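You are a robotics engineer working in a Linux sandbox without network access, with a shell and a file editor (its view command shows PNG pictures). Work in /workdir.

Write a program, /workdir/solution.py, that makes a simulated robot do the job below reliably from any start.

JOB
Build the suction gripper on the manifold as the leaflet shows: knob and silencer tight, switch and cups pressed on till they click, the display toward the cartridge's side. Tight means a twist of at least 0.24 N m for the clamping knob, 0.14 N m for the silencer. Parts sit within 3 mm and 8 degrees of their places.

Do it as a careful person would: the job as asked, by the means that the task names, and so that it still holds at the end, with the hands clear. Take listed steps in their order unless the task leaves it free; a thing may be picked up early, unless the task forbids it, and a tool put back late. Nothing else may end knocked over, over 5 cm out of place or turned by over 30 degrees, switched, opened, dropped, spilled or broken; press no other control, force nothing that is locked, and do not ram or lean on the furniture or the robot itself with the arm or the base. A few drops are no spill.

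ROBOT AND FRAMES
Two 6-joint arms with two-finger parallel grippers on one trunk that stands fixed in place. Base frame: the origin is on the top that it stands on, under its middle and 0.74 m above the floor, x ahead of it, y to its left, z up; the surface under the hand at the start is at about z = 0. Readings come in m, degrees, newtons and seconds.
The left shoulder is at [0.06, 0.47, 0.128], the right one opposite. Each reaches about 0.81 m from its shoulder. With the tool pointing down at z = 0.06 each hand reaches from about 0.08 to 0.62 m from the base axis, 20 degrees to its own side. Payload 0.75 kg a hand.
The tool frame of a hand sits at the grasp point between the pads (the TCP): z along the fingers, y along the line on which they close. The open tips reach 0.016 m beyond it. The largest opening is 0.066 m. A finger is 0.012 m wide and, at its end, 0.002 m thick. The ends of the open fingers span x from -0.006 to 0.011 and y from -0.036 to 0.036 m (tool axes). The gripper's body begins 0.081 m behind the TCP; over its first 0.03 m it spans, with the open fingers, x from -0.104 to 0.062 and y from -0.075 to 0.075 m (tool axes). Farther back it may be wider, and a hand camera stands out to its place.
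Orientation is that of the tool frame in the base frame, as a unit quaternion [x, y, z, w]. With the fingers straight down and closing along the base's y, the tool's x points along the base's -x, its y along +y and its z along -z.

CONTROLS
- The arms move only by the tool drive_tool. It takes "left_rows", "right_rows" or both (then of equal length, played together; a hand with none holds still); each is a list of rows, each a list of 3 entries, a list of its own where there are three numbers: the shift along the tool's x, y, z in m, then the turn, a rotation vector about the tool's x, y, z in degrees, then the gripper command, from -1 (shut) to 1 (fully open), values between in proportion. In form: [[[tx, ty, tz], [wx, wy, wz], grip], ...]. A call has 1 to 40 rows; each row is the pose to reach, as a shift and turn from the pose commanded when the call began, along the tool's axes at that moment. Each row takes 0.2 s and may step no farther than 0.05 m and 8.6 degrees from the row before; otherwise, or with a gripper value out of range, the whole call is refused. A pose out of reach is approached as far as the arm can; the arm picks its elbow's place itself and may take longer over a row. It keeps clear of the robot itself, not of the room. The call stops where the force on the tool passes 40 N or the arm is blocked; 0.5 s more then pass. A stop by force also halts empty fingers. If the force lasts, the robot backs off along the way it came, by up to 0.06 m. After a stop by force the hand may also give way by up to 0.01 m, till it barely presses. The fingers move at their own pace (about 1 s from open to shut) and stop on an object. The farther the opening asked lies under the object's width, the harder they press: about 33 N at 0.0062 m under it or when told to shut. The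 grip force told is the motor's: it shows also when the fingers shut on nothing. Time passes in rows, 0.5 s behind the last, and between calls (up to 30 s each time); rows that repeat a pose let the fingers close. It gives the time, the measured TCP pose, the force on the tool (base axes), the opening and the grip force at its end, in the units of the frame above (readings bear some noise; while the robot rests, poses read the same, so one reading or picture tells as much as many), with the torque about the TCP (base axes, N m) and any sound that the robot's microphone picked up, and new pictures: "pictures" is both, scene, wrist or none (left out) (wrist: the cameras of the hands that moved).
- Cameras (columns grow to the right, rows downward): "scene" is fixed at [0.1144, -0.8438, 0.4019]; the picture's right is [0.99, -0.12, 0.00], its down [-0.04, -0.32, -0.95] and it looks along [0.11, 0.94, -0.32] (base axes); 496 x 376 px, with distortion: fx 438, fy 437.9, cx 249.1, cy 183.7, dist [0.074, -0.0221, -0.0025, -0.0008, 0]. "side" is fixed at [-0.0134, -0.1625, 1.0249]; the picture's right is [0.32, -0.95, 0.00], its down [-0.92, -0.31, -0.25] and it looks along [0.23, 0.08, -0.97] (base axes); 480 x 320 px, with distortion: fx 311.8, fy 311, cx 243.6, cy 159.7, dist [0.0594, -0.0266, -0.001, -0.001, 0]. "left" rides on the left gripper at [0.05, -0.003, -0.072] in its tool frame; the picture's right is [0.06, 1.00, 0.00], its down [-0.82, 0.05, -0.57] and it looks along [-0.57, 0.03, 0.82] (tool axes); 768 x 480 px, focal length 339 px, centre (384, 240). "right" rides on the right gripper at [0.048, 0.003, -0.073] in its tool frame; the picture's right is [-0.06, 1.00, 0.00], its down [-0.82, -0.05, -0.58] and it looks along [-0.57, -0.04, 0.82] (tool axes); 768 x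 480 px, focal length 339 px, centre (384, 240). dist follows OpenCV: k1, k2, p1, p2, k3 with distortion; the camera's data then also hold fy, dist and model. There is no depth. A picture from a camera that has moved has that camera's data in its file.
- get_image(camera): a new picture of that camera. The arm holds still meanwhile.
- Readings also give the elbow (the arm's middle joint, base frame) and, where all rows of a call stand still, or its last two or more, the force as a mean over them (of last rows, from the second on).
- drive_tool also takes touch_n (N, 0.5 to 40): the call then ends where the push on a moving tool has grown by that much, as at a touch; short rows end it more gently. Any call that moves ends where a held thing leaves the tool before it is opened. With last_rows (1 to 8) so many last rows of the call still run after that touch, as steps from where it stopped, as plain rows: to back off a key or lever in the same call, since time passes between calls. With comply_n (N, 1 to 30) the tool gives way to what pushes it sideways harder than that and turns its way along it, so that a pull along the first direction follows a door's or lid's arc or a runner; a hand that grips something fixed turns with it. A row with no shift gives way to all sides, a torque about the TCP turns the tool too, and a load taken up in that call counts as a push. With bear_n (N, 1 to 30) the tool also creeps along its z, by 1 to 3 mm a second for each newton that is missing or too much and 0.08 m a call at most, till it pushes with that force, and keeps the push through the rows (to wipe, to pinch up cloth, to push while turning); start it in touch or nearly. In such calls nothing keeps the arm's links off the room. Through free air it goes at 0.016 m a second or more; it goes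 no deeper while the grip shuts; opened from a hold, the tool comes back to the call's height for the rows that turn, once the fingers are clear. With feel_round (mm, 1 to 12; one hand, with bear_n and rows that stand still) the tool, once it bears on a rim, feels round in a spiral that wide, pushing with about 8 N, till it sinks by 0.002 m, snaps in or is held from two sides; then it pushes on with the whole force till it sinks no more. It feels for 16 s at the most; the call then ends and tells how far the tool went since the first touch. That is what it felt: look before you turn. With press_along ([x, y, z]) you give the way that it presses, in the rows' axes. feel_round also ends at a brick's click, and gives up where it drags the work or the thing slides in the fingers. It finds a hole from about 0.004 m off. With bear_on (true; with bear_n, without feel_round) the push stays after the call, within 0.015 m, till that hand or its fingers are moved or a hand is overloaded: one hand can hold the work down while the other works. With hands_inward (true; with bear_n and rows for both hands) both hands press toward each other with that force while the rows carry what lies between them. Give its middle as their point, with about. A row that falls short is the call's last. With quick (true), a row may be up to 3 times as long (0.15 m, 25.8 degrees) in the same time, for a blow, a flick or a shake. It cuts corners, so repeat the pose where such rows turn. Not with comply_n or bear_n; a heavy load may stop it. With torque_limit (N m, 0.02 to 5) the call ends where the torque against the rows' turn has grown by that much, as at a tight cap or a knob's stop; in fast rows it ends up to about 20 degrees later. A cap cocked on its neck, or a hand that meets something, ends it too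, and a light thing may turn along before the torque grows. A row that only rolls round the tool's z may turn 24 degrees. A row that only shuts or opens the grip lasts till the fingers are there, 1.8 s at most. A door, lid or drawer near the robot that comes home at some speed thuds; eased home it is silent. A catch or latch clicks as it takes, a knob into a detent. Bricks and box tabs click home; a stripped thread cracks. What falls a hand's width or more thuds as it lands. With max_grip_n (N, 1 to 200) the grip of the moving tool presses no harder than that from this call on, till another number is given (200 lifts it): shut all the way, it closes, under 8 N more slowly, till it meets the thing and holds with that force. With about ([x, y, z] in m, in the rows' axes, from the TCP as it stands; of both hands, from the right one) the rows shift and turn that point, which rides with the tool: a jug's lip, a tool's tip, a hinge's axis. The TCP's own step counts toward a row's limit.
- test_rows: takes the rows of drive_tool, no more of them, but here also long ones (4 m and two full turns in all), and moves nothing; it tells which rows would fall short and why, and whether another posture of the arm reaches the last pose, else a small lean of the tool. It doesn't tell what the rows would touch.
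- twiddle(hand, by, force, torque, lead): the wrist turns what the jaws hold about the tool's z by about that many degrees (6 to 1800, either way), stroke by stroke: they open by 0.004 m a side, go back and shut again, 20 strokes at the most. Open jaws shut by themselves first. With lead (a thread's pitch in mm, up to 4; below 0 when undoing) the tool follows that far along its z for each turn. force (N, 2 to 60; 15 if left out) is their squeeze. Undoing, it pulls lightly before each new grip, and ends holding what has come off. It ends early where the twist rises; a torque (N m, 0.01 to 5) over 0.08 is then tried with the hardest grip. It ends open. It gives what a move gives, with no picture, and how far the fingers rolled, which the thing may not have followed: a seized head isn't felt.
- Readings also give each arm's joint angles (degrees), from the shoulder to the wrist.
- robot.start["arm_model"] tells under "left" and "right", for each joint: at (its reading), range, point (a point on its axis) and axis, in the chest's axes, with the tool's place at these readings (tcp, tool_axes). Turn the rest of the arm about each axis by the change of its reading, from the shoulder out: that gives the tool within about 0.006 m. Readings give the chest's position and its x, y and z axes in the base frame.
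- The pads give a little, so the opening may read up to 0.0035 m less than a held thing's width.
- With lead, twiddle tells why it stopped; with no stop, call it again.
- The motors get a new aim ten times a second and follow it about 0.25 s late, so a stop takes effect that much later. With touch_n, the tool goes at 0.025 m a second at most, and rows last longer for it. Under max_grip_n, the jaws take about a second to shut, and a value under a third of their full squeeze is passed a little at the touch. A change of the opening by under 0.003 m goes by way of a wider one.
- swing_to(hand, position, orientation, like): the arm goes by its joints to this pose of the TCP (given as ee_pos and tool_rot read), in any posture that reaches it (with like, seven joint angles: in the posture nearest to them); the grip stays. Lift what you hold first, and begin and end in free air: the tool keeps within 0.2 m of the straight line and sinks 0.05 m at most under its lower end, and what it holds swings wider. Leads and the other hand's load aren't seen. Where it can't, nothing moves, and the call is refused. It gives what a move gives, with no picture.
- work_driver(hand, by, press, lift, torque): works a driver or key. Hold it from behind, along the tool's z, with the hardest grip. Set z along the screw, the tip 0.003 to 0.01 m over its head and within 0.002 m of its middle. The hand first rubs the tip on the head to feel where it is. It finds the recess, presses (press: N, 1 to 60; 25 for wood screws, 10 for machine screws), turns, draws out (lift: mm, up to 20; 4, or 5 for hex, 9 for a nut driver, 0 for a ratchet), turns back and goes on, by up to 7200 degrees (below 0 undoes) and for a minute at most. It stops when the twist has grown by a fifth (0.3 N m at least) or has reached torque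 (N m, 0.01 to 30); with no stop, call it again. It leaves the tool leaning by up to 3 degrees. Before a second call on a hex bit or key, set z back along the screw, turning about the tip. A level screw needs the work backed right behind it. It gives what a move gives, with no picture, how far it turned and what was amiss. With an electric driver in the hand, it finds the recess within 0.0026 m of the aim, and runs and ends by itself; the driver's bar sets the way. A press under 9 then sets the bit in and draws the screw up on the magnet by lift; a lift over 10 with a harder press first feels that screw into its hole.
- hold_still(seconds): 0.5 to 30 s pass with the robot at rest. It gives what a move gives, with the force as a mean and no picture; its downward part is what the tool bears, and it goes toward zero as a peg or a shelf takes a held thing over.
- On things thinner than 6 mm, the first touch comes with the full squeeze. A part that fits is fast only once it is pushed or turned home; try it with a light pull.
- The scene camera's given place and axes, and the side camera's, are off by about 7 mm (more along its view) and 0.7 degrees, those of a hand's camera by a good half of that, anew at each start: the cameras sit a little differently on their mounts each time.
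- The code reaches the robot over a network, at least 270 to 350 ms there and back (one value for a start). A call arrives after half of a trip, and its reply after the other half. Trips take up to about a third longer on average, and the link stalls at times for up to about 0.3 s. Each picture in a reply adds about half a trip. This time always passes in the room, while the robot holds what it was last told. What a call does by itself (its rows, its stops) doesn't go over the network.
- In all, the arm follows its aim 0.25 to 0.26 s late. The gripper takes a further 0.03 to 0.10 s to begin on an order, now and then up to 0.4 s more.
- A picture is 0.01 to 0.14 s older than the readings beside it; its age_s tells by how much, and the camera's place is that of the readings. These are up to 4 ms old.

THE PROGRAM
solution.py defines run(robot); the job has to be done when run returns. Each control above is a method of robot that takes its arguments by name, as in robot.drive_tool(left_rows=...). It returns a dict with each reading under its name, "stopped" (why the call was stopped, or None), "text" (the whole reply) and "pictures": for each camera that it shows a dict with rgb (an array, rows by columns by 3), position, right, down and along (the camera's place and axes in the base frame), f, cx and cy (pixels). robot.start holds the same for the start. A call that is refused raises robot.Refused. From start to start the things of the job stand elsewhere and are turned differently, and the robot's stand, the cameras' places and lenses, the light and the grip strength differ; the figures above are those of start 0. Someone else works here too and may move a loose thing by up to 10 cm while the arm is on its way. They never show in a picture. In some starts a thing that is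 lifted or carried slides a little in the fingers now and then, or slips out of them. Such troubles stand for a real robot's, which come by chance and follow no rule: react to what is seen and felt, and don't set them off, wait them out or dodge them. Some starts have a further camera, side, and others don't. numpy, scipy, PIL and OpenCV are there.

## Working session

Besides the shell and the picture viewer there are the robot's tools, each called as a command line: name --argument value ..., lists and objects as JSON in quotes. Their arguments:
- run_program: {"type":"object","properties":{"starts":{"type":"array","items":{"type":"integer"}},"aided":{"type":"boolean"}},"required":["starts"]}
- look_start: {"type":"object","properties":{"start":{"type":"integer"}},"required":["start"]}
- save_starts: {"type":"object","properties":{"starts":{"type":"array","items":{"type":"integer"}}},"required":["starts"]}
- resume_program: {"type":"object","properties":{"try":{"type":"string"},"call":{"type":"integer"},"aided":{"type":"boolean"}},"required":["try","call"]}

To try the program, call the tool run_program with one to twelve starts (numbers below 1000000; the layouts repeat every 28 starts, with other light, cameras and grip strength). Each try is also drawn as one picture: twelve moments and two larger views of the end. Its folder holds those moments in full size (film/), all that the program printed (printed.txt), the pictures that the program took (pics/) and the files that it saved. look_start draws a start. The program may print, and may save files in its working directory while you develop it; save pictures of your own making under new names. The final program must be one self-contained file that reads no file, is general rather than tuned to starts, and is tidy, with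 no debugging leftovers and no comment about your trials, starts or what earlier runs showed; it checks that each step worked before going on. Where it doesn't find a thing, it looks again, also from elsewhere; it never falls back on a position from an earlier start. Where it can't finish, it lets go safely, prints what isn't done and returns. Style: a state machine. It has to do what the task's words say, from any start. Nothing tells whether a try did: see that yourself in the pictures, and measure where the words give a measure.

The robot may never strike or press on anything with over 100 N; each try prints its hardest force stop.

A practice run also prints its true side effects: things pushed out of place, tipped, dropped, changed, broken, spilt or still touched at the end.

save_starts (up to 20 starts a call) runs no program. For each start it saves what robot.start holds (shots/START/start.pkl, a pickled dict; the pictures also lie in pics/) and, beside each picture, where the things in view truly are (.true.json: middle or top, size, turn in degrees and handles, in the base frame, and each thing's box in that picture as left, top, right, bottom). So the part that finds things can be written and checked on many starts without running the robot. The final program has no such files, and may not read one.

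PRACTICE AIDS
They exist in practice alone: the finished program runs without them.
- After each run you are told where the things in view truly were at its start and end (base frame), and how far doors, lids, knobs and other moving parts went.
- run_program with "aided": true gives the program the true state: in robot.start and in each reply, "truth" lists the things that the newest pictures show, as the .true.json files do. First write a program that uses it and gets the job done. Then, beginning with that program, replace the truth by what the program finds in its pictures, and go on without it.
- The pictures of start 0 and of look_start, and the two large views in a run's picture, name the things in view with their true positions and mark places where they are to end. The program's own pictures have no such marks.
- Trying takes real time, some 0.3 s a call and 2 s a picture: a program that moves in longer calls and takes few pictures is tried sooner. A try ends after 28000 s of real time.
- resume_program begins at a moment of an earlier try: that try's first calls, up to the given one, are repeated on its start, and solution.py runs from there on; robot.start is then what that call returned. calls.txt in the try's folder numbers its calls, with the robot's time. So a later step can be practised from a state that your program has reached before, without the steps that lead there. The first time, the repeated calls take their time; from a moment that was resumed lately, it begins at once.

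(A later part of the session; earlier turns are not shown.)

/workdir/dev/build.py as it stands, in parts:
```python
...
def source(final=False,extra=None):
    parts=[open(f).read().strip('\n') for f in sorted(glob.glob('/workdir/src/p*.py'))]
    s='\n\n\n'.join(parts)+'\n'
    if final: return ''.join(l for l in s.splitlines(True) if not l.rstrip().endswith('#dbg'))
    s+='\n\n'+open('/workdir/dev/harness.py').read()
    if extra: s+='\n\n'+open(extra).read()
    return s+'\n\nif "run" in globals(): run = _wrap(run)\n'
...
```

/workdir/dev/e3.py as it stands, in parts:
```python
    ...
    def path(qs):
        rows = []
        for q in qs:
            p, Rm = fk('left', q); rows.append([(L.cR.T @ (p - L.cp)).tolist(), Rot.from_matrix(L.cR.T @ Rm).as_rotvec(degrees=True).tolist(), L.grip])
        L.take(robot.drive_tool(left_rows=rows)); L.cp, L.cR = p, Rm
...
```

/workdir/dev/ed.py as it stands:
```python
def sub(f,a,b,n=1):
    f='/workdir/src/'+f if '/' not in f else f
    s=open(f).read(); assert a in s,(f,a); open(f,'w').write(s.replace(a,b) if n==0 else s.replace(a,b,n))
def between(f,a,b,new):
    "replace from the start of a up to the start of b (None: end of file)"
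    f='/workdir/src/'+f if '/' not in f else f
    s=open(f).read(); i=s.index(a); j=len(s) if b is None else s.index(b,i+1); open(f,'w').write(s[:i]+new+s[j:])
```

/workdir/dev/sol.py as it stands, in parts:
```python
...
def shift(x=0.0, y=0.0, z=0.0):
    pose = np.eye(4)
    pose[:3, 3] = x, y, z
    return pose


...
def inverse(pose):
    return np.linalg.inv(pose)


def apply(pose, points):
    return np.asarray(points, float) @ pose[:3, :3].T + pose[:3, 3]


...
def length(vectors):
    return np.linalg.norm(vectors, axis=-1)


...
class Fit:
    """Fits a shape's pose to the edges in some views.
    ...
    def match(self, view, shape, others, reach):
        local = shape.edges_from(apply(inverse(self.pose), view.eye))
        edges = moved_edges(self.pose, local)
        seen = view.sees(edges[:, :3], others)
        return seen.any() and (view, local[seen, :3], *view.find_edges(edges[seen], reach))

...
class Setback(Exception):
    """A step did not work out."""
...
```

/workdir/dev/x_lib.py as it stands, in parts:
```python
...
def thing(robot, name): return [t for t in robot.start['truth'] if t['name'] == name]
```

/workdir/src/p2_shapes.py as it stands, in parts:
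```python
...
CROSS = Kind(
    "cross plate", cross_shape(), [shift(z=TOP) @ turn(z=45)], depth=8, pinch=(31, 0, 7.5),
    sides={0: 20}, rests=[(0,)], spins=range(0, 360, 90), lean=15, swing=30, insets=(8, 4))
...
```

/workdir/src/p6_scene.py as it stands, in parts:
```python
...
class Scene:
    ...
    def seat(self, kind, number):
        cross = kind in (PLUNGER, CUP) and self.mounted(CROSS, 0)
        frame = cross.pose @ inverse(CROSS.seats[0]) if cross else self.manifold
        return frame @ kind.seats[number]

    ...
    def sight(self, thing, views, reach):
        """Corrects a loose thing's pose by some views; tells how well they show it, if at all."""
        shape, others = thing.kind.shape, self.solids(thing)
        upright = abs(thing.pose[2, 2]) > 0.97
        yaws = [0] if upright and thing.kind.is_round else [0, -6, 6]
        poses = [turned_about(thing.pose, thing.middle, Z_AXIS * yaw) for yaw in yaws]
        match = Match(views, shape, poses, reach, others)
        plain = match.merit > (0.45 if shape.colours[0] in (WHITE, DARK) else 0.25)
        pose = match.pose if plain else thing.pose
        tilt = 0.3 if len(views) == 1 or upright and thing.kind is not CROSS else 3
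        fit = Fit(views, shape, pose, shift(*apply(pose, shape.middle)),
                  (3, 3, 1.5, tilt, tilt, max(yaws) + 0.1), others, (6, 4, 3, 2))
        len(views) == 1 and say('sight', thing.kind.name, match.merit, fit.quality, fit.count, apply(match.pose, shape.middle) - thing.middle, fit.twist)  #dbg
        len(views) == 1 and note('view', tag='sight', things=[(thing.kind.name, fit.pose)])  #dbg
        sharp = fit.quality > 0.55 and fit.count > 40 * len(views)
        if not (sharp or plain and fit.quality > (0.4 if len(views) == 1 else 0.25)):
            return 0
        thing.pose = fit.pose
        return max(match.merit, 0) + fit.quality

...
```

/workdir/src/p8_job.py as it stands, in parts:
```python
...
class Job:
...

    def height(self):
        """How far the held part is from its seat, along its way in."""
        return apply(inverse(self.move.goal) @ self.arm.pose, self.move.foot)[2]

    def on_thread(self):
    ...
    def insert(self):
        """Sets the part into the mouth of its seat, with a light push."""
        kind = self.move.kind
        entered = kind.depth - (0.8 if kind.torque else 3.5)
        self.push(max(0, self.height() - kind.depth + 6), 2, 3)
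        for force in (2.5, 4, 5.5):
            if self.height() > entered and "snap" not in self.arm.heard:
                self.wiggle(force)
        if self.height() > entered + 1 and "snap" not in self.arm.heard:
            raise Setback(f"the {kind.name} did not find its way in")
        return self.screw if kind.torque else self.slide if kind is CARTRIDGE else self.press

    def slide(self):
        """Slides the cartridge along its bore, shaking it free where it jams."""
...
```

```bash
cd /workdir && cat src/p4_view.py
```

```text
# ---------------------------------------------------------------- pictures


def disc(radius):
    return cv2.getStructuringElement(cv2.MORPH_ELLIPSE, (2 * round(radius) + 1,) * 2)


def peaks(scores, least, spacing):
    """The cells of the local maxima, the highest first."""
    cells = np.argwhere((scores >= cv2.dilate(scores, disc(spacing))) & (scores > least))
    return cells[np.argsort(-scores[tuple(cells.T)])]


def fill_hull(image, pixels, value):
    hull = cv2.convexHull(np.ascontiguousarray(np.clip(pixels, -9999, 9999) * 8, np.int32))
    return cv2.fillConvexPoly(image, hull, value, shift=3)


class View:
    """A picture from a hand's camera, placed by that arm's calibration."""

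    def __init__(self, arm, picture):
        self.arm, self.rgb = arm, np.ascontiguousarray(picture["rgb"])
        self.joints, self.opening = arm.joints.copy(), arm.opening
        self.focal = picture["f"]
        self.centre = np.array([picture["cx"], picture["cy"]]) - 0.5
        axes = np.array([picture[key] for key in ("right", "down", "along")]).T
        self.read_camera = shift(*np.array(picture["position"]) * 1000)
        self.read_camera[:3, :3] = Rotation.from_matrix(axes).as_matrix()
        if arm.mount is None:
            arm.mount = inverse(arm.read_pose) @ self.read_camera
        self.smooth = cv2.GaussianBlur(self.rgb, (0, 0), 0.6)
        self.place()

    def place(self):
        """Works out the camera's and the fingers' poses from the present calibration."""
        kinematics = self.arm.kinematics
        nominal = kinematics.correction(self.joints) @ self.read_camera
        self.camera = nominal @ from_twist(kinematics.calibration[10:])
        self.eye = self.camera[:3, 3]
        self.tool = nominal @ inverse(self.arm.mount)
        self.fingers = [(shape, self.tool @ shift(y=sign * self.opening / 2))
                        for sign, shape in FINGERS.items()]
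        self.clear = self.outline(self.fingers, 5) == 0

    def colours(self):
        """Each pixel's colour class, judged by how it differs from the table's wood."""
        ratio = (cv2.GaussianBlur(self.smooth, (0, 0), 0.6) + np.float32(12)) / (self.arm.wood + 12)
        red, green, blue = cv2.split(np.log(ratio))
        cool, yellow = blue - red, 1.25 * green - blue > 0.16
        wood = (cool - 0.22 * green < 0.12) & (green > -1.3) & ~yellow & self.clear
        sums = cv2.resize(np.dstack([green * wood, wood]), (48, 30), interpolation=cv2.INTER_AREA)
        sums = cv2.GaussianBlur(sums, (0, 0), 3)
        light = green - cv2.resize(sums[..., 0] / (sums[..., 1] + 0.002), green.shape[::-1])
        rules = [(~self.clear, HIDDEN),
                 ((green > red + 0.2) & (green > blue) & (light > -1.8), GREEN), (wood, WOOD),
                 (light < -1.2, DARK), (cool + 0.3 * green > 0.52, BLUE), (yellow, YELLOW),
                 (cool - 0.5 * light < 0.36, WHITE),
                 ((light < -0.55) & (light + 2.8 * cool < 0.65), DARK)]
        return np.select(*zip(*rules), GREY).astype(np.uint8)

    def outline(self, things, border=0):
        """A mask of the pixels that some shapes at their poses cover."""
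        mask = np.zeros(self.rgb.shape[:2], np.uint8)
        for shape, pose in things:
            for piece in shape.pieces:
                fill_hull(mask, self.project(apply(pose, piece.corners)), 1)
        return cv2.dilate(mask, np.ones((2 * border + 1,) * 2, np.uint8))

    def project(self, points):
        local = (points - self.eye) @ self.camera[:3, :3]
        return local[..., :2] / np.maximum(local[..., 2:], 4.0) * self.focal + self.centre

    def in_frame(self, pixels, border=3):
        size = np.array(self.rgb.shape[1::-1])
        return np.all((pixels >= border) & (pixels < size - 1 - border), -1)

    def sees(self, points, others=(), margin=1.0):
        """Which points are in the picture and hidden neither by a finger nor by other things."""
        seen = self.in_frame(self.project(points))
        for shape, pose in [*self.fingers, *others]:
            back = inverse(pose)
            seen &= ~shape.hides(apply(back, self.eye), apply(back, points), margin)
        return seen

    def sample(self, image, points, interpolation=cv2.INTER_LINEAR, outside=0):
        pixels = self.project(points).astype(np.float32)
        return cv2.remap(image, pixels, None, interpolation, borderValue=outside)

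    def find_edges(self, edges, reach):
        """For each model edge the nearest strong step across it: pixel, normal and weight."""
        pixels = self.project(edges[:, :3])
        along = unit(self.project(edges[:, :3] + 0.1 * edges[:, 3:6]) - pixels)
        normals = np.c_[-along[:, 1], along[:, 0]]
        offsets = np.arange(-reach - 1, reach + 1.01, 0.5)
        line = pixels[:, None] + normals[:, None] * offsets[:, None]
        profile = np.mean([cv2.remap(self.smooth, (line + along[:, None] * side).astype(np.float32),
                                     None, cv2.INTER_LINEAR, borderMode=cv2.BORDER_REPLICATE)
                           for side in (-1.5, -0.5, 0.5, 1.5)], 0)
        step = profile[:, 2:] - profile[:, :-2]
        size = np.where(edges[:, 6:] * step.sum(2) < 0, 0, length(step))
        before, here, after = size[:, :-2], size[:, 1:-1], size[:, 2:]
        nearness = np.exp(-0.5 * (offsets[2:-2] / reach) ** 2)
        score = np.where((here >= after) & (here > before), np.sqrt(here) * nearness, 0)
        best = np.arange(len(edges)), score.argmax(1)
        curve = np.minimum(before[best] - 2 * here[best] + after[best], -1e-6)
        found = offsets[2:-2][best[1]] + np.clip((before[best] - after[best]) / curve / 4, -1, 1)
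        weights = np.clip((here[best] - 2.5) / 8, 0, 1) * (score[best] > 0)
        return pixels + normals * found[:, None], normals, weights


class Chart:
    """A view's colours, cast from the camera onto a square of a plane, in cells."""

    def __init__(self, view, plane, cell, points, border, others):
        self.plane, self.cell, self.eye = plane, cell, view.eye
        self.back = inverse(plane)
        self.half = int(min(abs(self.cast(points)).max(), 150) + 5 / cell)
        size = self.half + border
        rows, columns = np.mgrid[-size:size + 1, -size:size + 1] * cell
        ground = apply(plane, np.dstack([columns, rows, 0 * rows]))
        self.colours = view.sample(view.colours, ground, cv2.INTER_NEAREST, HIDDEN)
        covered = np.zeros((WOOD, *rows.shape), np.uint8)
        for shape, pose in others:
            for piece in shape.pieces:
                fill_hull(covered[piece.colour], self.cast(apply(pose, piece.corners)) + size, 1)
        for mask, agreement in zip(covered, Match.AGREEMENT):
            self.colours[cv2.dilate(mask, disc(2.5 / cell)) * agreement[self.colours] > 0] = HIDDEN

    def cast(self, points):
        eye, points = apply(self.back, self.eye), apply(self.back, points)
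        stretch = eye[2] / np.maximum(eye[2] - points[:, 2:], 10)
        return (eye + (points - eye) * stretch)[:, :2] / self.cell

    def draw(self, shape, pose):
        """The colours that a shape at a pose would show."""
        drawing = np.full((2 * self.half + 1,) * 2, HIDDEN, np.uint8)
        eye = apply(inverse(pose), self.eye)
        for piece in sorted(shape.pieces, key=lambda piece: -length(piece.middle - eye)):
            fill_hull(drawing, self.cast(apply(pose, piece.corners)) + self.half, piece.colour)
        return drawing


class Match:
    """Finds which of some poses, slid along a plane, best fits the colours in some views.

    Merit nears 1 for a shape that shows all over in its colours, which end at its outline.
    """

    # Rows: the colour of a piece. Columns: the colour class that is seen there.
    AGREEMENT = np.float32([[10, -5, -7, -5, 0, -9, -10, -1], [-5, 10, -7, -5, -2, -4, -10, -1],
                            [-5, -5, 10, -5, -3, 3, -8, -1], [-5, -5, -3, 10, -5, -9, -6, -1],
                            [-5, -5, -5, -5, 10, 4, -10, -1], [-5, -5, 8, 0, 4, 4, -2, -1]]) / 10

    def __init__(self, views, shape, poses, reach, others=(), normal=Z_AXIS):
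        plane = shift(*apply(poses[0], shape.middle)) @ turn(*rotation_between(Z_AXIS, normal))
        cell = max(shape.radius / 45, length(views[0].eye - plane[:3, 3]) / 300, reach / 14)
        border, slop = int(reach / cell), disc(2 / cell)
        points = np.concatenate([apply(pose, shape.corners) for pose in poses])
        charts = [Chart(view, plane, cell, points, border, others) for view in views]
        scores = np.array([self.scores(chart, shape, poses) for chart in charts])
        total = 0.3 * scores[0] + np.sum([[cv2.dilate(s, slop) for s in row] for row in scores], 0)
        index, row, column = np.unravel_index(total.argmax(), total.shape)
        self.pose = shift(*plane[:3, :2] @ (column - border, row - border) * cell) @ poses[index]
        near = np.zeros(total.shape[1:], np.uint8)
        near[row, column] = 1
        worth, area = sum(
            self.rate(chart, shape, poses[index], np.where(cv2.dilate(near, slop), score, -np.inf))
            for chart, score in zip(charts, scores[:, index]))
        self.merit = worth / area

    def scores(self, chart, shape, poses):
        agreement = np.ascontiguousarray(self.AGREEMENT[shape.colours].T[chart.colours])
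        drawings = [chart.draw(shape, pose)[..., None] == shape.colours for pose in poses]
        return [cv2.matchTemplate(agreement, np.float32(one), cv2.TM_CCORR) for one in drawings]

    def rate(self, chart, shape, pose, scores):
        """The best score less the colour that spills over the outline, and the area seen."""
        inside = np.uint8(chart.draw(shape, pose) != HIDDEN)
        row, column = np.unravel_index(scores.argmax(), scores.shape)
        colours = chart.colours[row:row + len(inside), column:column + len(inside)]
        outer, inner = (cv2.dilate(inside, disc(width / chart.cell)) for width in (5, 2))
        area = np.sum(inside * np.where(colours == HIDDEN, 0.15, 1))
        spill = self.AGREEMENT[shape.colours[0], colours[outer > inner]] > 0
        return np.array([scores.max() - max(spill.sum(), 0.8 * area * spill.mean()), area])


class Fit:
    """Fits a shape's pose to the edges in some views.

    The pose may vary along and about the axes of a frame; spread tells by about how much.
    Quality is the share of the visible model edges that were found where they belong.
    """

    NOISE = 0.8

    def __init__(self, views, shape, pose, frame, spread, others=(), reaches=(6, 4, 3, 2.5)):
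        self.pose, self.quality, self.count = pose, 0.0, 0
        self.twist, self.information = np.zeros(6), np.zeros((6, 6))
        self.frame, self.rest = frame, inverse(frame) @ pose
        self.stiffness = np.diag(1 / np.square(spread))
        for reach in reaches:
            matches = [self.match(view, shape, others, reach) for view in views]
            matches = [match for match in matches if match]
            self.count = sum(len(match[1]) for match in matches)
            if self.count < 8:
                self.quality = 0.0
                break
            for _ in range(3):
                self.improve(matches, max(0.7, reach / 3))

    def match(self, view, shape, others, reach):
        local = shape.edges_from(apply(inverse(self.pose), view.eye))
        edges = moved_edges(self.pose, local)
        seen = view.sees(edges[:, :3], others)
        return seen.any() and (view, local[seen, :3], *view.find_edges(edges[seen], reach))

    def improve(self, matches, tolerance):
        rows, misses, weights = [], [], []
        pivot, axes = apply(self.frame, self.twist[:3]), self.frame[:3, :3]
        for view, local, found, normals, weight in matches:
            points = apply(self.pose, local)
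            pixels = view.project(points)
            depth = (points - view.eye) @ view.camera[:3, 2:3]
            slope = np.c_[normals * view.focal, -np.sum(normals * (pixels - view.centre), 1)]
            slope = slope @ view.camera[:3, :3].T / depth
            rows.append(np.c_[slope @ axes, np.radians(np.cross(points - pivot, slope) @ axes)])
            misses.append(np.sum((pixels - found) * normals, 1))
            weights.append(weight)
        rows, misses, weights = map(np.concatenate, (rows, misses, weights))
        self.quality = float(np.mean(weights * (np.abs(misses) < 1)))
        weights = weights / (1 + (misses / tolerance) ** 2) ** 2 / self.NOISE ** 2
        self.information = rows.T @ (rows * weights[:, None])
        self.twist -= np.linalg.solve(self.information + self.stiffness,
                                      rows.T @ (weights * misses) + self.stiffness @ self.twist)
        self.pose = self.frame @ from_twist(self.twist) @ self.rest

    def whitening(self, floor):
        """The matrix that scales a miss of the pose by how well the pictures fix it."""
        covariance = inverse(self.information + 1e-4 * np.eye(6)) + np.diag(np.square(floor))
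        return np.linalg.cholesky(inverse(covariance)).T


def fit_fingers(view):
    """Fits the outline of both fingers, which tells where the camera sits on the hand."""
    lines = [((8, 0.1, 16.2), (-1.6, 0, 16), 1.2), ((-1.6, 0, 16), (-18, 4.5, -29.8), 2.5),
             ((14.95, 16.75, -18.3), (8, 1.85, 16.2), 2.0)]
    edges = []
    for sign, (*ends, step) in itertools.product((1, -1), lines):
        ends = (np.array(ends) + Y_AXIS * view.opening / 2) * (1, sign, 1)
        edges.append(line_edges(*ends[::sign], step, sense=1))
    view.fingers = []
    fit = Fit([view], Shape([box((0, 1), (0, 1), (90, 91))], edges), view.tool, view.tool,
              (4, 4, 4, 0.4, 0.4, 0.4), reaches=(30, 30, 20, 10, 5, 3, 2))
    view.place()
    return fit


def fit_held(view, kind, pose):
    """Fits a part in the fingers, in which it may have slid or tilted from the given pose."""
    frame = view.tool @ shift(*apply(inverse(view.tool) @ pose, kind.pinch))
    normal, reaches = unit(view.eye - frame[:3, 3]), (8, 5, 3, 2)

    def matched(tilt, slide):
        guess = shift(z=-slide) @ frame @ turn(y=tilt) @ inverse(frame) @ pose
        return Match([view], kind.shape, [guess], 6, normal=normal).pose

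    def rating(fit):
        change = to_twist(inverse(frame) @ fit.pose @ inverse(pose) @ frame)
        return fit.quality - length(change[:3]) / 80 - length(change[3:]) / 150

    best = max((Fit([view], kind.shape, start, frame, (1.5, 0.7, 1, 0.6, 0.6, 1.5), (), reaches)
                for start in (pose, matched(0, 0))), key=rating)
    if best.quality > 0.78:
        return best
    slid = max((Fit([view], kind.shape, matched(*way), frame, (2, 1, 2, 1, 2, 1.5), (), reaches)
                for way in itertools.product(range(-15, 16, 5), (0, 4, 8))), key=rating)
    return slid if rating(slid) > max(rating(best) + 0.03, 0.4) else best


def spot_manifold(view):
    """Looks for two black ports with the bright boss between them; gives a Fit or None."""
    cell = 2.0
    ground = (60, -400, TOP) + np.dstack([*np.mgrid[:290, :400] * cell, np.zeros((290, 400))])
    grey = np.log(view.sample(view.smooth, ground).mean(2, np.float32) + 25)
    clear = view.sample(view.clear.astype(np.uint8), ground, cv2.INTER_NEAREST)
    grey = cv2.GaussianBlur(grey, (0, 0), 1.2)
    holes = cv2.morphologyEx(grey, cv2.MORPH_BLACKHAT, disc(5)) * clear
    brightest = cv2.dilate(cv2.blur(grey, (3, 3)), disc(4))
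    plain = np.array(list(itertools.product((-58, -38, -24, 24, 38, 58), (-20, 20)))) / (2 * PORT)
    guesses = []
    for a, b in itertools.combinations(peaks(cv2.blur(holes, (3, 3)), 0.12, 4)[:200], 2):
        span, middle = b - a, (a + b) // 2
        scale = 2 * PORT / cell / np.hypot(*span)
        if 0.8 < scale < 1.25:
            cells = (middle + plain @ [span, (-span[1], span[0])]).astype(int)
            face = grey[tuple(np.clip(cells, 0, np.array(grey.shape) - 1).T)]
            level = np.median(face)
            contrast = min(level - max(grey[tuple(a)], grey[tuple(b)]),
                           brightest[tuple(middle)] - level)
            top = view.eye + (ground[tuple(middle)] - view.eye) * scale
            guesses.append((contrast / (np.median(np.abs(face - level)) + 0.05),
                            shift(*top - Z_AXIS * TOP) @ turn(z=wrap(bearing(span) - 90, 180))))
    fits = [fit_manifold(view, pose, reaches=(8, 8, 6, 4, 3, 2.5))
            for _, pose in sorted(guesses, key=lambda guess: -guess[0])[:4]]
    fits = [fit for fit in fits if fit.quality > 0.62 and fit.count > 130 and fit.pose[2, 2] > 0.97]
    return max(fits, key=lambda fit: fit.quality, default=None)


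def fit_manifold(view, pose, reaches):
    return Fit([view], MANIFOLD, pose, pose @ shift(z=TOP), (20, 20, 20, 5, 5, 5), (), reaches)


class Calibration:
    """Finds the manifold's place and both arms' calibrations from all sightings together."""

    def __init__(self, arms):
        self.arms, self.place = arms, None
        self.sightings, self.mounts = [], {}

    @property
    def manifold(self):
        return shift(*self.place[:2]) @ turn(z=self.place[2])

    def add_fingers(self, view, fit):
        seen = inverse(view.camera) @ fit.pose
        self.mounts[view.arm] = seen, fit.whitening((0.2, 0.1, 0.2, 0.1, 0.1, 0.1))

    def add_manifold(self, view, fit):
        if self.place is None:
            self.place = np.r_[fit.pose[:2, 3], bearing(fit.pose[:3, 0])]
        seen = inverse(view.camera) @ fit.pose @ shift(z=TOP)
        whitening = fit.whitening((0.3, 0.3, 0.3, 0.1, 0.1, 0.1))
        self.sightings.append((view.arm, view.joints, view.read_camera, seen, whitening))

    def columns(self, arm):
        first = 3 + 16 * self.arms.index(arm)
        return slice(first, first + 16)

    def equations(self):
        """Yields, for each sighting, its scaled miss and how that changes with the unknowns."""
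        def effect(frame, points, axes):
            moves = np.radians(np.cross(axes, frame[:3, 3] - points))
            return np.c_[moves @ frame[:3, :3], axes @ frame[:3, :3]].T

        def mount_effect(frame, camera):
            slides = np.r_[frame[:3, :3].T @ camera[:3, :3], np.zeros((3, 3))]
            return np.c_[slides, effect(frame, camera[:3, 3], camera[:3, :3].T)]

        for arm, (seen, whitening) in self.mounts.items():
            camera = arm.mount @ from_twist(arm.kinematics.calibration[10:])
            rows = np.zeros((6, 35))
            rows[:, self.columns(arm)][:, 10:] = mount_effect(np.eye(4), camera)
            yield whitening @ to_twist(camera @ seen), whitening @ rows
        for arm, joints, read_camera, seen, whitening in self.sightings:
            kinematics, top = arm.kinematics, self.manifold @ shift(z=TOP)
            camera = (kinematics.correction(joints) @ read_camera
                      @ from_twist(kinematics.calibration[10:]))
            by_joint = effect(top, *kinematics.chain(joints + kinematics.error(joints))[:2])
            rows = np.zeros((6, 35))
            rows[:2, :2], rows[5, 2] = -top[:2, :2].T, -1
            rows[:, self.columns(arm)] = np.c_[
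                by_joint, (by_joint * kinematics.gravity(joints))[:, 1:5],
                mount_effect(top, camera)]
            yield whitening @ to_twist(inverse(top) @ camera @ seen), whitening @ rows

    def solve(self):
        stiffness = np.r_[[1e-6] * 3, np.tile(Kinematics.SPREAD ** -2.0, 2)]
        for tolerance in (1000, 30, 8, 4, 4):
            offsets = [arm.kinematics.calibration - Kinematics.EXPECTED for arm in self.arms]
            normal, slope = np.diag(stiffness), stiffness * np.concatenate([np.zeros(3), *offsets])
            for miss, rows in self.equations():
                weight = 1 / (1 + (length(miss) / tolerance) ** 2)
                normal += weight * rows.T @ rows
                slope += weight * rows.T @ miss
            step = np.linalg.solve(normal, -slope)
            if self.place is not None:
                self.place += step[:3]
            for arm in self.arms:
                arm.kinematics.calibration += step[self.columns(arm)]
```

```bash
cd /workdir && cat > /tmp/e.py <<'EOF'
import sys; sys.path.insert(0,'/workdir/dev')
from ed import *
sub('p6_scene.py','''        pose = match.pose if plain else thing.pose
        tilt = 0.3 if len(views) == 1 or upright and thing.kind is not CROSS else 3
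        fit = Fit(views, shape, pose, shift(*apply(pose, shape.middle)),
                  (3, 3, 1.5, tilt, tilt, max(yaws) + 0.1), others, (6, 4, 3, 2))
''','''        guesses = [match.pose] if plain else []
        if len(views) == 1 or not plain:
            guesses.append(thing.pose)
        tilt = 0.3 if len(views) == 1 or upright and thing.kind is not CROSS else 3
        fit = max((Fit(views, shape, pose, shift(*apply(pose, shape.middle)),
                       (3, 3, 1.5, tilt, tilt, max(yaws) + 0.1), others, (6, 4, 3, 2))
                   for pose in guesses), key=lambda fit: fit.quality)
''')
sub('p8_job.py','''    def height(self):
        """How far the held part is from its seat, along its way in."""
        return apply(inverse(self.move.goal) @ self.arm.pose, self.move.foot)[2]
''','''    def offset(self):
        """Where the held part's foot is, seen from its seat."""
        return apply(inverse(self.move.goal) @ self.arm.pose, self.move.foot)

    def height(self):
        """How far the held part is from its seat, along its way in."""
        return self.offset()[2]
''')
sub('p8_job.py','''            raise Setback(f"the {kind.name} did not find its way in")
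''','''            raise Setback(f"the {kind.name} did not find its way in")
        if kind.torque and length(self.offset()[:2]) > 2.5 + self.move.tries:
            raise Setback(f"the {kind.name} sits beside its thread")
''')
EOF
python3 /tmp/e.py && python3 dev/build.py && cat src/p2_shapes.py | sed -n 95,237p && cat src/p7_plan.py
```

```text
2055 lines
              cone(TOP + 7.7, TOP + 19, 4.5, 4.5)]
    edges = [rectangle_edges((-32, 32), (-70, 70), TOP), ring_edges(4.5, TOP + 19, 3),
             moved_edges(turn(z=45), rectangle_edges((-10.15, 10.15), (-10.15, 10.15),
                                                     TOP + 7.7, sense=-1)),
             moved_edges(shift(y=PORT), ring_edges(5.65, TOP, sense=1)),
             moved_edges(shift(y=-PORT), ring_edges(6.65, TOP, sense=1))]
    for span in ((-66.3, -33.9), (33.9, 66.3)):
        edges.append(moved_edges(front, rectangle_edges(span, (TOP - 16.85, TOP - 7.05), 0, 3, -1)))
    return Shape(pieces, edges)


def cross_shape():
    pieces, edges = [], [rectangle_edges((-11.5, 11.5), (-11.5, 11.5), 12)]
    for quarter in range(4):
        pose = turn(z=90 * quarter)
        pieces += [box((18, 79), (-10, 10), (0, 11.3), BLUE, pose),
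                   box((11.5, 18), (-18, 18), (0, 11.3), BLUE, pose)]
        arm = [moved_edges(shift(x=HOLE), ring_edges(5.2, 11.2, sense=1))]
        for z in (0.1, 11.3):
            arm.append(line_edges((79, -7, z), (79, 7, z)))
            for sign in (1, -1):
                arm += [line_edges((20, 10 * sign, z), (76, 10 * sign, z), 4),
                        line_edges((18, 11 * sign, z), (18, 17 * sign, z))]
        edges.append(moved_edges(pose, np.concatenate(arm)))
    return Shape(pieces, edges)


def switch_shape():
    """The display faces -x."""
    x, y, z = (-13.6, 13.6), (-11.6, 11.6), (10.2, 43)
    edges = [rectangle_edges(x, y, level, 2.5) for level in z] + [ring_edges(5, 0.7)]
    edges += [line_edges((a, b, z[0]), (a, b, z[1]), 2.5) for a in x for b in y]
    return Shape([box(x, y, z, WHITE)], edges, [(0, z[0], 5, 5, YELLOW)])


def turned_shape(sections, rims):
    return Shape(edges=[ring_edges(*rim) for rim in rims], sections=sections)


def finger_shape(sign):
    """A finger in the tool frame, for an opening of zero."""
    blade = [(8, 0, 16.2), (8, 1.8, 16.2), (-1.6, 0, 16), (-1.6, 1.8, 16), (19.5, 5.3, -38),
             (19, 26, -38), (-21, 5.3, -38), (-21, 24, -38)]
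    root = itertools.product((-30, 26.5), (5.3, 28), (-39, -81))
    return Shape([Piece(np.array(list(corners)) * (1, sign, 1), DARK) for corners in (blade, root)])


TOP, PORT, HOLE, BORE = 58.0, 53.0, 68.0, 39.3
MANIFOLD = manifold_shape()
FINGERS = {sign: finger_shape(sign) for sign in (1, -1)}


# ---------------------------------------------------------------- parts


class Kind:
    """A kind of part. Its origin is the middle of the end that goes in first; z leads out.

    seats:  where such parts belong, in the manifold's frame
    depth:  how far a part travels from the first touch to its seat
    pinch:  the point that the fingers take between them
    sides:  from which headings the hand may take it, with the width there
    spins:  the turns about z that make no difference
    rests:  the tilts and rolls in which it can rest on the table, the usual one first
    lean:   the pitch of the hand against the part that suits best
    swing:  the largest such pitch
    insets: how far the fingertips may reach past the pinch
    """

    def __init__(self, name, shape, seats, depth, pinch, sides, rests, spins=range(0, 360, 15),
                 lean=10.0, swing=180.0, insets=(8, 4, 1.5), force=0.0, torque=0.0, clicks=False):
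        self.name, self.shape, self.seats, self.depth = name, shape, seats, depth
        self.force, self.torque, self.clicks = force, torque, clicks
        self.pinch = np.array(pinch, float)
        self.spins = np.array([turn(z=spin) for spin in spins])
        self.is_round = len(spins) > 4
        self.rests = [self.resting(*rest) for rest in rests]
        self.lies = np.array([turn(z=yaw) @ rest for rest in self.rests[:4]
                              for yaw in range(0, 360, 15)
                              if abs(rest[2, 2]) < 0.9 or yaw < min(180, 360 / len(spins))])
        grasps = [(yaw, pitch, inset, width) for yaw, width in sides.items()
                  for pitch in np.arange(-swing, swing + 1, 7.5) for inset in insets]
        middle = shift(x=0 if torque else -2, z=-16)
        self.grasps = np.array([tool_pose(pinch, yaw, pitch) @ middle @ shift(z=inset)
                                for yaw, pitch, inset, _ in grasps])
        yaws, self.pitches, insets, self.widths = np.array(grasps).T
        self.grasp_costs = (8 - insets) / 8 + (insets < 4)
        self.mount_costs = ((self.pitches - lean) / 25) ** 2 + (yaws != 0) * 0.5
        if torque:
            self.mount_costs = np.select([self.pitches == 0, self.pitches == 7.5], [0, 8], np.inf)
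        self.mount_costs[insets < 0] = np.inf

    def resting(self, tilt, roll=0.0):
        pose = turn(y=tilt) @ turn(z=roll) @ shift(*-self.shape.middle)
        return shift(z=-apply(pose, self.shape.corners)[:, 2].min()) @ pose


HOLES = [shift(*heading(angle) * HOLE + Z_AXIS * (TOP + 12)) for angle in (45, -45, 135, -135)]
CARTRIDGE = Kind(
    "cartridge",
    turned_shape([(0, 1.6, 6.2, 8.1, YELLOW), (1.6, 50, 8.1, 8.1, YELLOW),
                  (50, 74.4, 11, 11, DARK), (74.4, 76, 11, 9.5, DARK)],
                 [(6.2, 0), (11, 50), (9.5, 76)]),
    [shift(18, 0, BORE) @ turn(y=-90)], depth=50, pinch=(0, 0, 63), sides={0: 22},
    rests=[(86.6,), (180,)], lean=-65, force=12)
CROSS = Kind(
    "cross plate", cross_shape(), [shift(z=TOP) @ turn(z=45)], depth=8, pinch=(31, 0, 7.5),
    sides={0: 20}, rests=[(0,)], spins=range(0, 360, 90), lean=15, swing=30, insets=(8, 4))
KNOB = Kind(
    "knob",
    turned_shape([(0, 1.8, 14.1, 14.1, GREY), (1.8, 15, 10, 10, DARK), (15, 28, 17.6, 17.6, DARK)],
                 [(14.1, 1.8), (17.6, 15), (17.2, 28), (5.3, 28)]),
    [shift(z=TOP + 12)], depth=7, pinch=(0, 0, 16), sides={0: 36},
    rests=[(0,), (85,), (180,)], torque=0.24)
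SILENCER = Kind(
    "silencer",
    turned_shape([(0, 8, 5.6, 5.6, DARK), (8, 16, 12, 12, DARK), (16, 63.5, 12.5, 12.5, WHITE),
                  (63.5, 66, 12.5, 10, WHITE)],
                 [(5.6, 0.5), (12, 8), (12.5, 16), (12.5, 63.5), (10, 66)]),
    [shift(0, -PORT, TOP - 8)], depth=8, pinch=(0, 0, 46), sides={0: 25},
    rests=[(0,), (90,), (180,)], torque=0.14)
SWITCH = Kind(
    "switch", switch_shape(), [shift(0, PORT, TOP - 9)], depth=9, pinch=(0, 0, 27),
    sides={0: 24, 90: 28, 180: 24, 270: 28}, spins=[0],
    rests=[(0,), (90,), (90, 90), (180,), (90, 180), (90, 270)], insets=(8, 4, -4),
    force=22, clicks=True)
PLUNGER = Kind(
    "plunger",
    turned_shape([(0, 11.8, 5, 5, YELLOW), (11.8, 15.9, 8.5, 8.5, YELLOW),
                  (15.9, 36.3, 6.8, 6.8, GREY), (36.3, 40.6, 6.8, 6.8, YELLOW),
                  (40.6, 47.2, 4.1, 4.1, YELLOW), (47.2, 48.5, 4.1, 2.8, YELLOW)],
                 [(5, 0.7), (8.5, 11.8), (8.5, 15.9), (6.8, 36.3), (6.8, 40.6), (4.1, 47.2),
                  (2.8, 48.5)]),
    [hole @ shift(z=-12) for hole in HOLES], depth=11, pinch=(0, 0, 33), sides={0: 14},
    rests=[(0,), (93,)], force=8)
CUP = Kind(
    "cup",
    turned_shape([(0, 10.4, 8.15, 8.15, GREEN), (10.4, 13, 8.15, 14.8, GREEN),
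                  (13, 14.9, 14.8, 14.8, GREEN), (14.9, 19.3, 14.8, 10.4, GREEN),
                  (19.3, 25.3, 10.4, 17.1, GREEN)], [(8.15, 0), (14.8, 13), (17.1, 25.3)]),
    [hole @ shift(z=29) for hole in HOLES], depth=9, pinch=(0, 0, 19), sides={0: 33},
    rests=[(0,), (79,), (180,)], force=22, clicks=True)
KINDS = [CARTRIDGE, CROSS, KNOB, SILENCER, SWITCH, PLUNGER, CUP]
# ---------------------------------------------------------------- planning


class Terrain:
    """A map of how high things stand on the table, which rates the room round a hand."""

    MARGINS = ((1, 40.0), (3, 3.0), (6, 0.7))

    def __init__(self, scene, solids):
        self.failures = scene.failures
        self.heights = np.float32(np.maximum(scene.clutter, scene.leaflet))
        self.heights[self.heights == 0] = -50
        for shape, pose in solids:
            for piece in shape.pieces:
                corners = apply(pose, piece.corners)
                inside = np.zeros(self.heights.shape, np.uint8)
                inside = fill_hull(inside, table_cells(corners)[:, ::-1], 1) > 0
                self.heights[inside] = np.maximum(self.heights[inside], corners[:, 2].max())
        self.grown = [cv2.dilate(self.heights, disc(size)) + size - 1 for size, _ in self.MARGINS]

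    def crowding(self, poses, points):
        """For each tool pose, a cost for how near the given points of the hand come to things."""
        points = apply_each(poses, points)
        cells, heights = table_cells(points), points[..., 2]
        return sum(price * np.any(heights < grown[cells[..., 0], cells[..., 1]], 1)
                   for grown, (_, price) in zip(self.grown, self.MARGINS))

    def bad_luck(self, poses):
        """For each tool pose, a cost for the setbacks that were met in much the same pose."""
        return sum(6.0 * (length(poses[:, :3, 3] - failure[:3, 3]) < 30)
                   * (np.sum(poses[:, :3, :3] * failure[:3, :3], (1, 2)) > 2.8)
                   for failure in self.failures)

    def room(self):
        """For each cell the distance to the nearest thing."""
        free = (self.heights < 0).astype(np.uint8)
        return cv2.distanceTransform(free, cv2.DIST_L2, 5) * CELL


def hand_points(gap):
    """Points on the fingers, and on the body and camera of a hand."""
    fingers = [(x, sign * (gap / 2 + y), z) for sign in (1, -1)
               for z, low, high, thick in np.linspace((16, -1.6, 8, 2), (-50, -27, 23, 30), 12)
               for x in np.linspace(low, high, 4) for y in (thick / 5, thick)]
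    body = itertools.product(np.linspace(-104, 62, 11), np.linspace(-75, 75, 9), (-81, -111))
    camera = itertools.product((40, 55, 70), (-24, -8, 8, 24), (-60, -85))
    wrist = [heading(angle) * 55 - Z_AXIS * z for angle in range(0, 360, 45) for z in (150, 200)]
    return np.array(fingers), np.array([*body, *camera, *wrist])


class Stance:
    """A pose of a part, with the cost of holding it there for each arm and grasp."""

    PLAY = 14.0

    def __init__(self, kind, pose, arms, terrain, mounting=False):
        self.kind, self.pose = kind, pose
        tools = (pose @ kind.spins)[None] @ kind.grasps[:, None]
        fingers, body = hand_points(kind.widths.max() + self.PLAY)
        lowest = [(tools[..., 2, :3] @ points.T).min(-1) + tools[..., 2, 3]
                  for points in (fingers, body)]
        floor = min(0, apply(pose, kind.shape.corners)[:, 2].min())
        allowed = (lowest[0] > floor + 1) & (lowest[1] > floor + 8) & (tools[..., 2, 2] < -0.5)
        if mounting:
            allowed &= np.isfinite(kind.mount_costs)[:, None]
        else:
            allowed &= abs(tools[..., 2, 1]) < 0.3
        tools, points = tools[allowed], np.r_[fingers, body]
        leeway = shift(*pose[:2, 2] * (kind.depth + 10 if mounting else 0), 8)
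        strains = np.array([self.strain(arm, tools, leeway @ tools, mounting)
                            + self.cramp(arm, tools, points) for arm in arms])
        reached = np.isfinite(strains).any(0)
        if reached.any():
            strains[:, reached] += terrain.crowding(tools[reached], points)
        costs = np.full((len(arms), *allowed.shape), np.inf)
        costs[:, allowed] = (strains + terrain.bad_luck(tools) + (1 + tools[:, 2, 2]) * 2
                             + abs(tools[:, 2, 1]) * 3)
        self.spin = costs.argmin(2)
        self.costs = costs.min(2) + kind.grasp_costs + (kind.mount_costs if mounting else 0)

    def strain(self, arm, tools, lifted, mounting):
        """How awkward tool poses are for an arm: near a limit, stretched out or folded tight."""
        kinematics, joints = arm.kinematics, arm.kinematics.solve(tools)
        margins = np.minimum(kinematics.margin(tools), kinematics.margin(lifted))
        care = 1.5 if not mounting else 10 if self.kind.torque else 5
        return (np.where(margins > 0, np.maximum(0, 10 - margins) / 10, np.inf)
                + care * (np.maximum(0, 42 - joints[:, 2]) / 18) ** 2
                + (joints[:, 5] / (100 if mounting else 200)) ** 2)

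    def cramp(self, arm, tools, points):
        """A cost for coming near the box round an arm's foot, which the robot will not enter."""
        foot = arm.kinematics.shoulder * (1, 1, 0)
        if length(self.pose[:3, 3] - foot) > 380:
            return 0
        room = (abs(apply_each(tools, points) - foot) - (105, 105, 84)).max(2).min(1)
        return (np.maximum(0, 18 - room) / 2.5) ** 2

    def part_pose(self, arm, grasp):
        return self.pose @ self.kind.spins[self.spin[arm, grasp]]


class Move:
    """One pick and place: an arm takes a thing by a grasp to a goal, a seat or a free spot."""

    def __init__(self, thing, arms, start, end, seat=None):
        costs = start.costs + end.costs
        arm, grasp = np.unravel_index(costs.argmin(), costs.shape)
        self.thing, self.arm, self.seat, self.cost = thing, arms[arm], seat, costs.min()
        self.kind, self.width = thing.kind, thing.kind.widths[grasp]
        self.origin, self.goal = start.part_pose(arm, grasp), end.part_pose(arm, grasp)
        self.spin = inverse(thing.pose) @ self.origin
        self.held = inverse(thing.kind.grasps[grasp])
        self.holding, self.tries, self.turned = False, 0, 0
        self.info = thing.kind.pitches[grasp], grasp, start.costs[arm, grasp], end.costs[arm, grasp]  #dbg

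    @property
    def grasp_pose(self):
        return self.thing.pose @ self.spin @ inverse(self.held)

    @property
    def pinch(self):
        return apply(self.held, self.kind.pinch)

    @property
    def foot(self):
        return self.held[:3, 3]

    @property
    def way(self):
        return Z_AXIS if self.seat is None else self.goal[:3, 2]

    @property
    def depth(self):
        return 0 if self.seat is None else self.kind.depth

    @property
    def is_begun(self):
        """Whether the part was left on its seat, so that it only has to be brought home."""
        miss = to_twist(inverse(self.goal) @ self.origin)
        return (self.seat is not None and length(miss[:2]) < 3.5 and miss[2] < self.depth + 1
                and length(miss[3:5 if self.kind.is_round else 6]) < 10)

    def tool_at(self, height):
        """The tool's pose that holds the part so far short of its goal."""
        return shift(*self.way * height) @ self.goal @ inverse(self.held)


class Planner:
    """Finds the next move that brings a part toward its seat, by way of the table if need be."""

    DETOUR = 7.0

    def __init__(self, arms, scene):
        self.arms, self.scene = arms, scene

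    def stance(self, thing, pose, solids, mounting=False):
        return Stance(thing.kind, pose, self.arms, Terrain(self.scene, solids), mounting)

    def next_move(self, thing, seat, may_mount=True):
        """The cheapest move, or None if no hand can do any."""
        solids = self.scene.solids(thing)
        start = self.stance(thing, thing.pose, solids)
        end = self.stance(thing, self.scene.seat(thing.kind, seat), solids, True)
        moves = [Move(thing, self.arms, start, end, seat)] if may_mount else []
        if not any(move.cost < self.DETOUR + start.costs.min() + end.costs.min() for move in moves):
            moves.append(self.detour(thing, start, end))
        return min((move for move in moves if move and np.isfinite(move.cost)),
                   key=lambda move: move.cost, default=None)

    def detour(self, thing, start, end):
        """The first move on the cheapest way over stops on free spots of the table."""
        kind = thing.kind
        terrain = Terrain(self.scene, self.scene.solids(thing) + self.scene.reserved())
        rests = [rest for rest in kind.rests
                 if rest is kind.rests[0] or rest[2, 2] > thing.pose[2, 2] - 0.5]
        stops = [Stance(kind, shift(*spot) @ turn(z=yaw) @ rest, self.arms, terrain)
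                 for spot in self.free_spots(kind, terrain) for rest in rests
                 for yaw in ([0] if kind.is_round and abs(rest[2, 2]) > 0.9 else range(0, 360, 60))]
        if not stops:
            return None
        costs = np.array([stop.costs.ravel() for stop in stops])
        links = np.array([(costs + row).min(1) for row in costs]) + self.DETOUR
        ahead = (costs + end.costs.ravel()).min(1)
        for _ in range(2):
            ahead = np.minimum(ahead, (links + ahead).min(1))
        totals = (costs + start.costs.ravel()).min(1) + self.DETOUR + ahead
        move = Move(thing, self.arms, start, stops[totals.argmin()])
        move.cost = totals.min()
        return move

    def free_spots(self, kind, terrain, count=8):
        room = terrain.room() - kind.shape.radius
        x, y = TABLE[..., 0], TABLE[..., 1]
        merit = np.minimum(room, 35) - abs(y) / 25 - abs(x - 220) / 25 + 100
        merit[(room < 8) | (x < 110) | (x > 420) | (abs(y) > 380)] = 0
        spots = []
        while len(spots) < count and merit.max() > 0:
            spots.append(TABLE[np.unravel_index(merit.argmax(), merit.shape)])
            merit[length(TABLE - spots[-1]) < 90] = 0
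        return spots

    def in_the_way(self, thing):
        """Whether a loose part blocks the build, or could hardly be picked beside it."""
        solids, reserved = self.scene.solids(thing), self.scene.reserved()
        cells = table_cells(apply(thing.pose, thing.kind.shape.corners))
        if (Terrain(self.scene, reserved).grown[-1][cells[:, 0], cells[:, 1]] > 40).any():
            return length(thing.middle - self.scene.manifold[:3, 3]) < 180
        return (length(thing.middle - self.scene.manifold[:3, 3]) < 220
                and self.stance(thing, thing.pose, solids + reserved).costs.min()
                > self.stance(thing, thing.pose, solids).costs.min() + 2.5)
```

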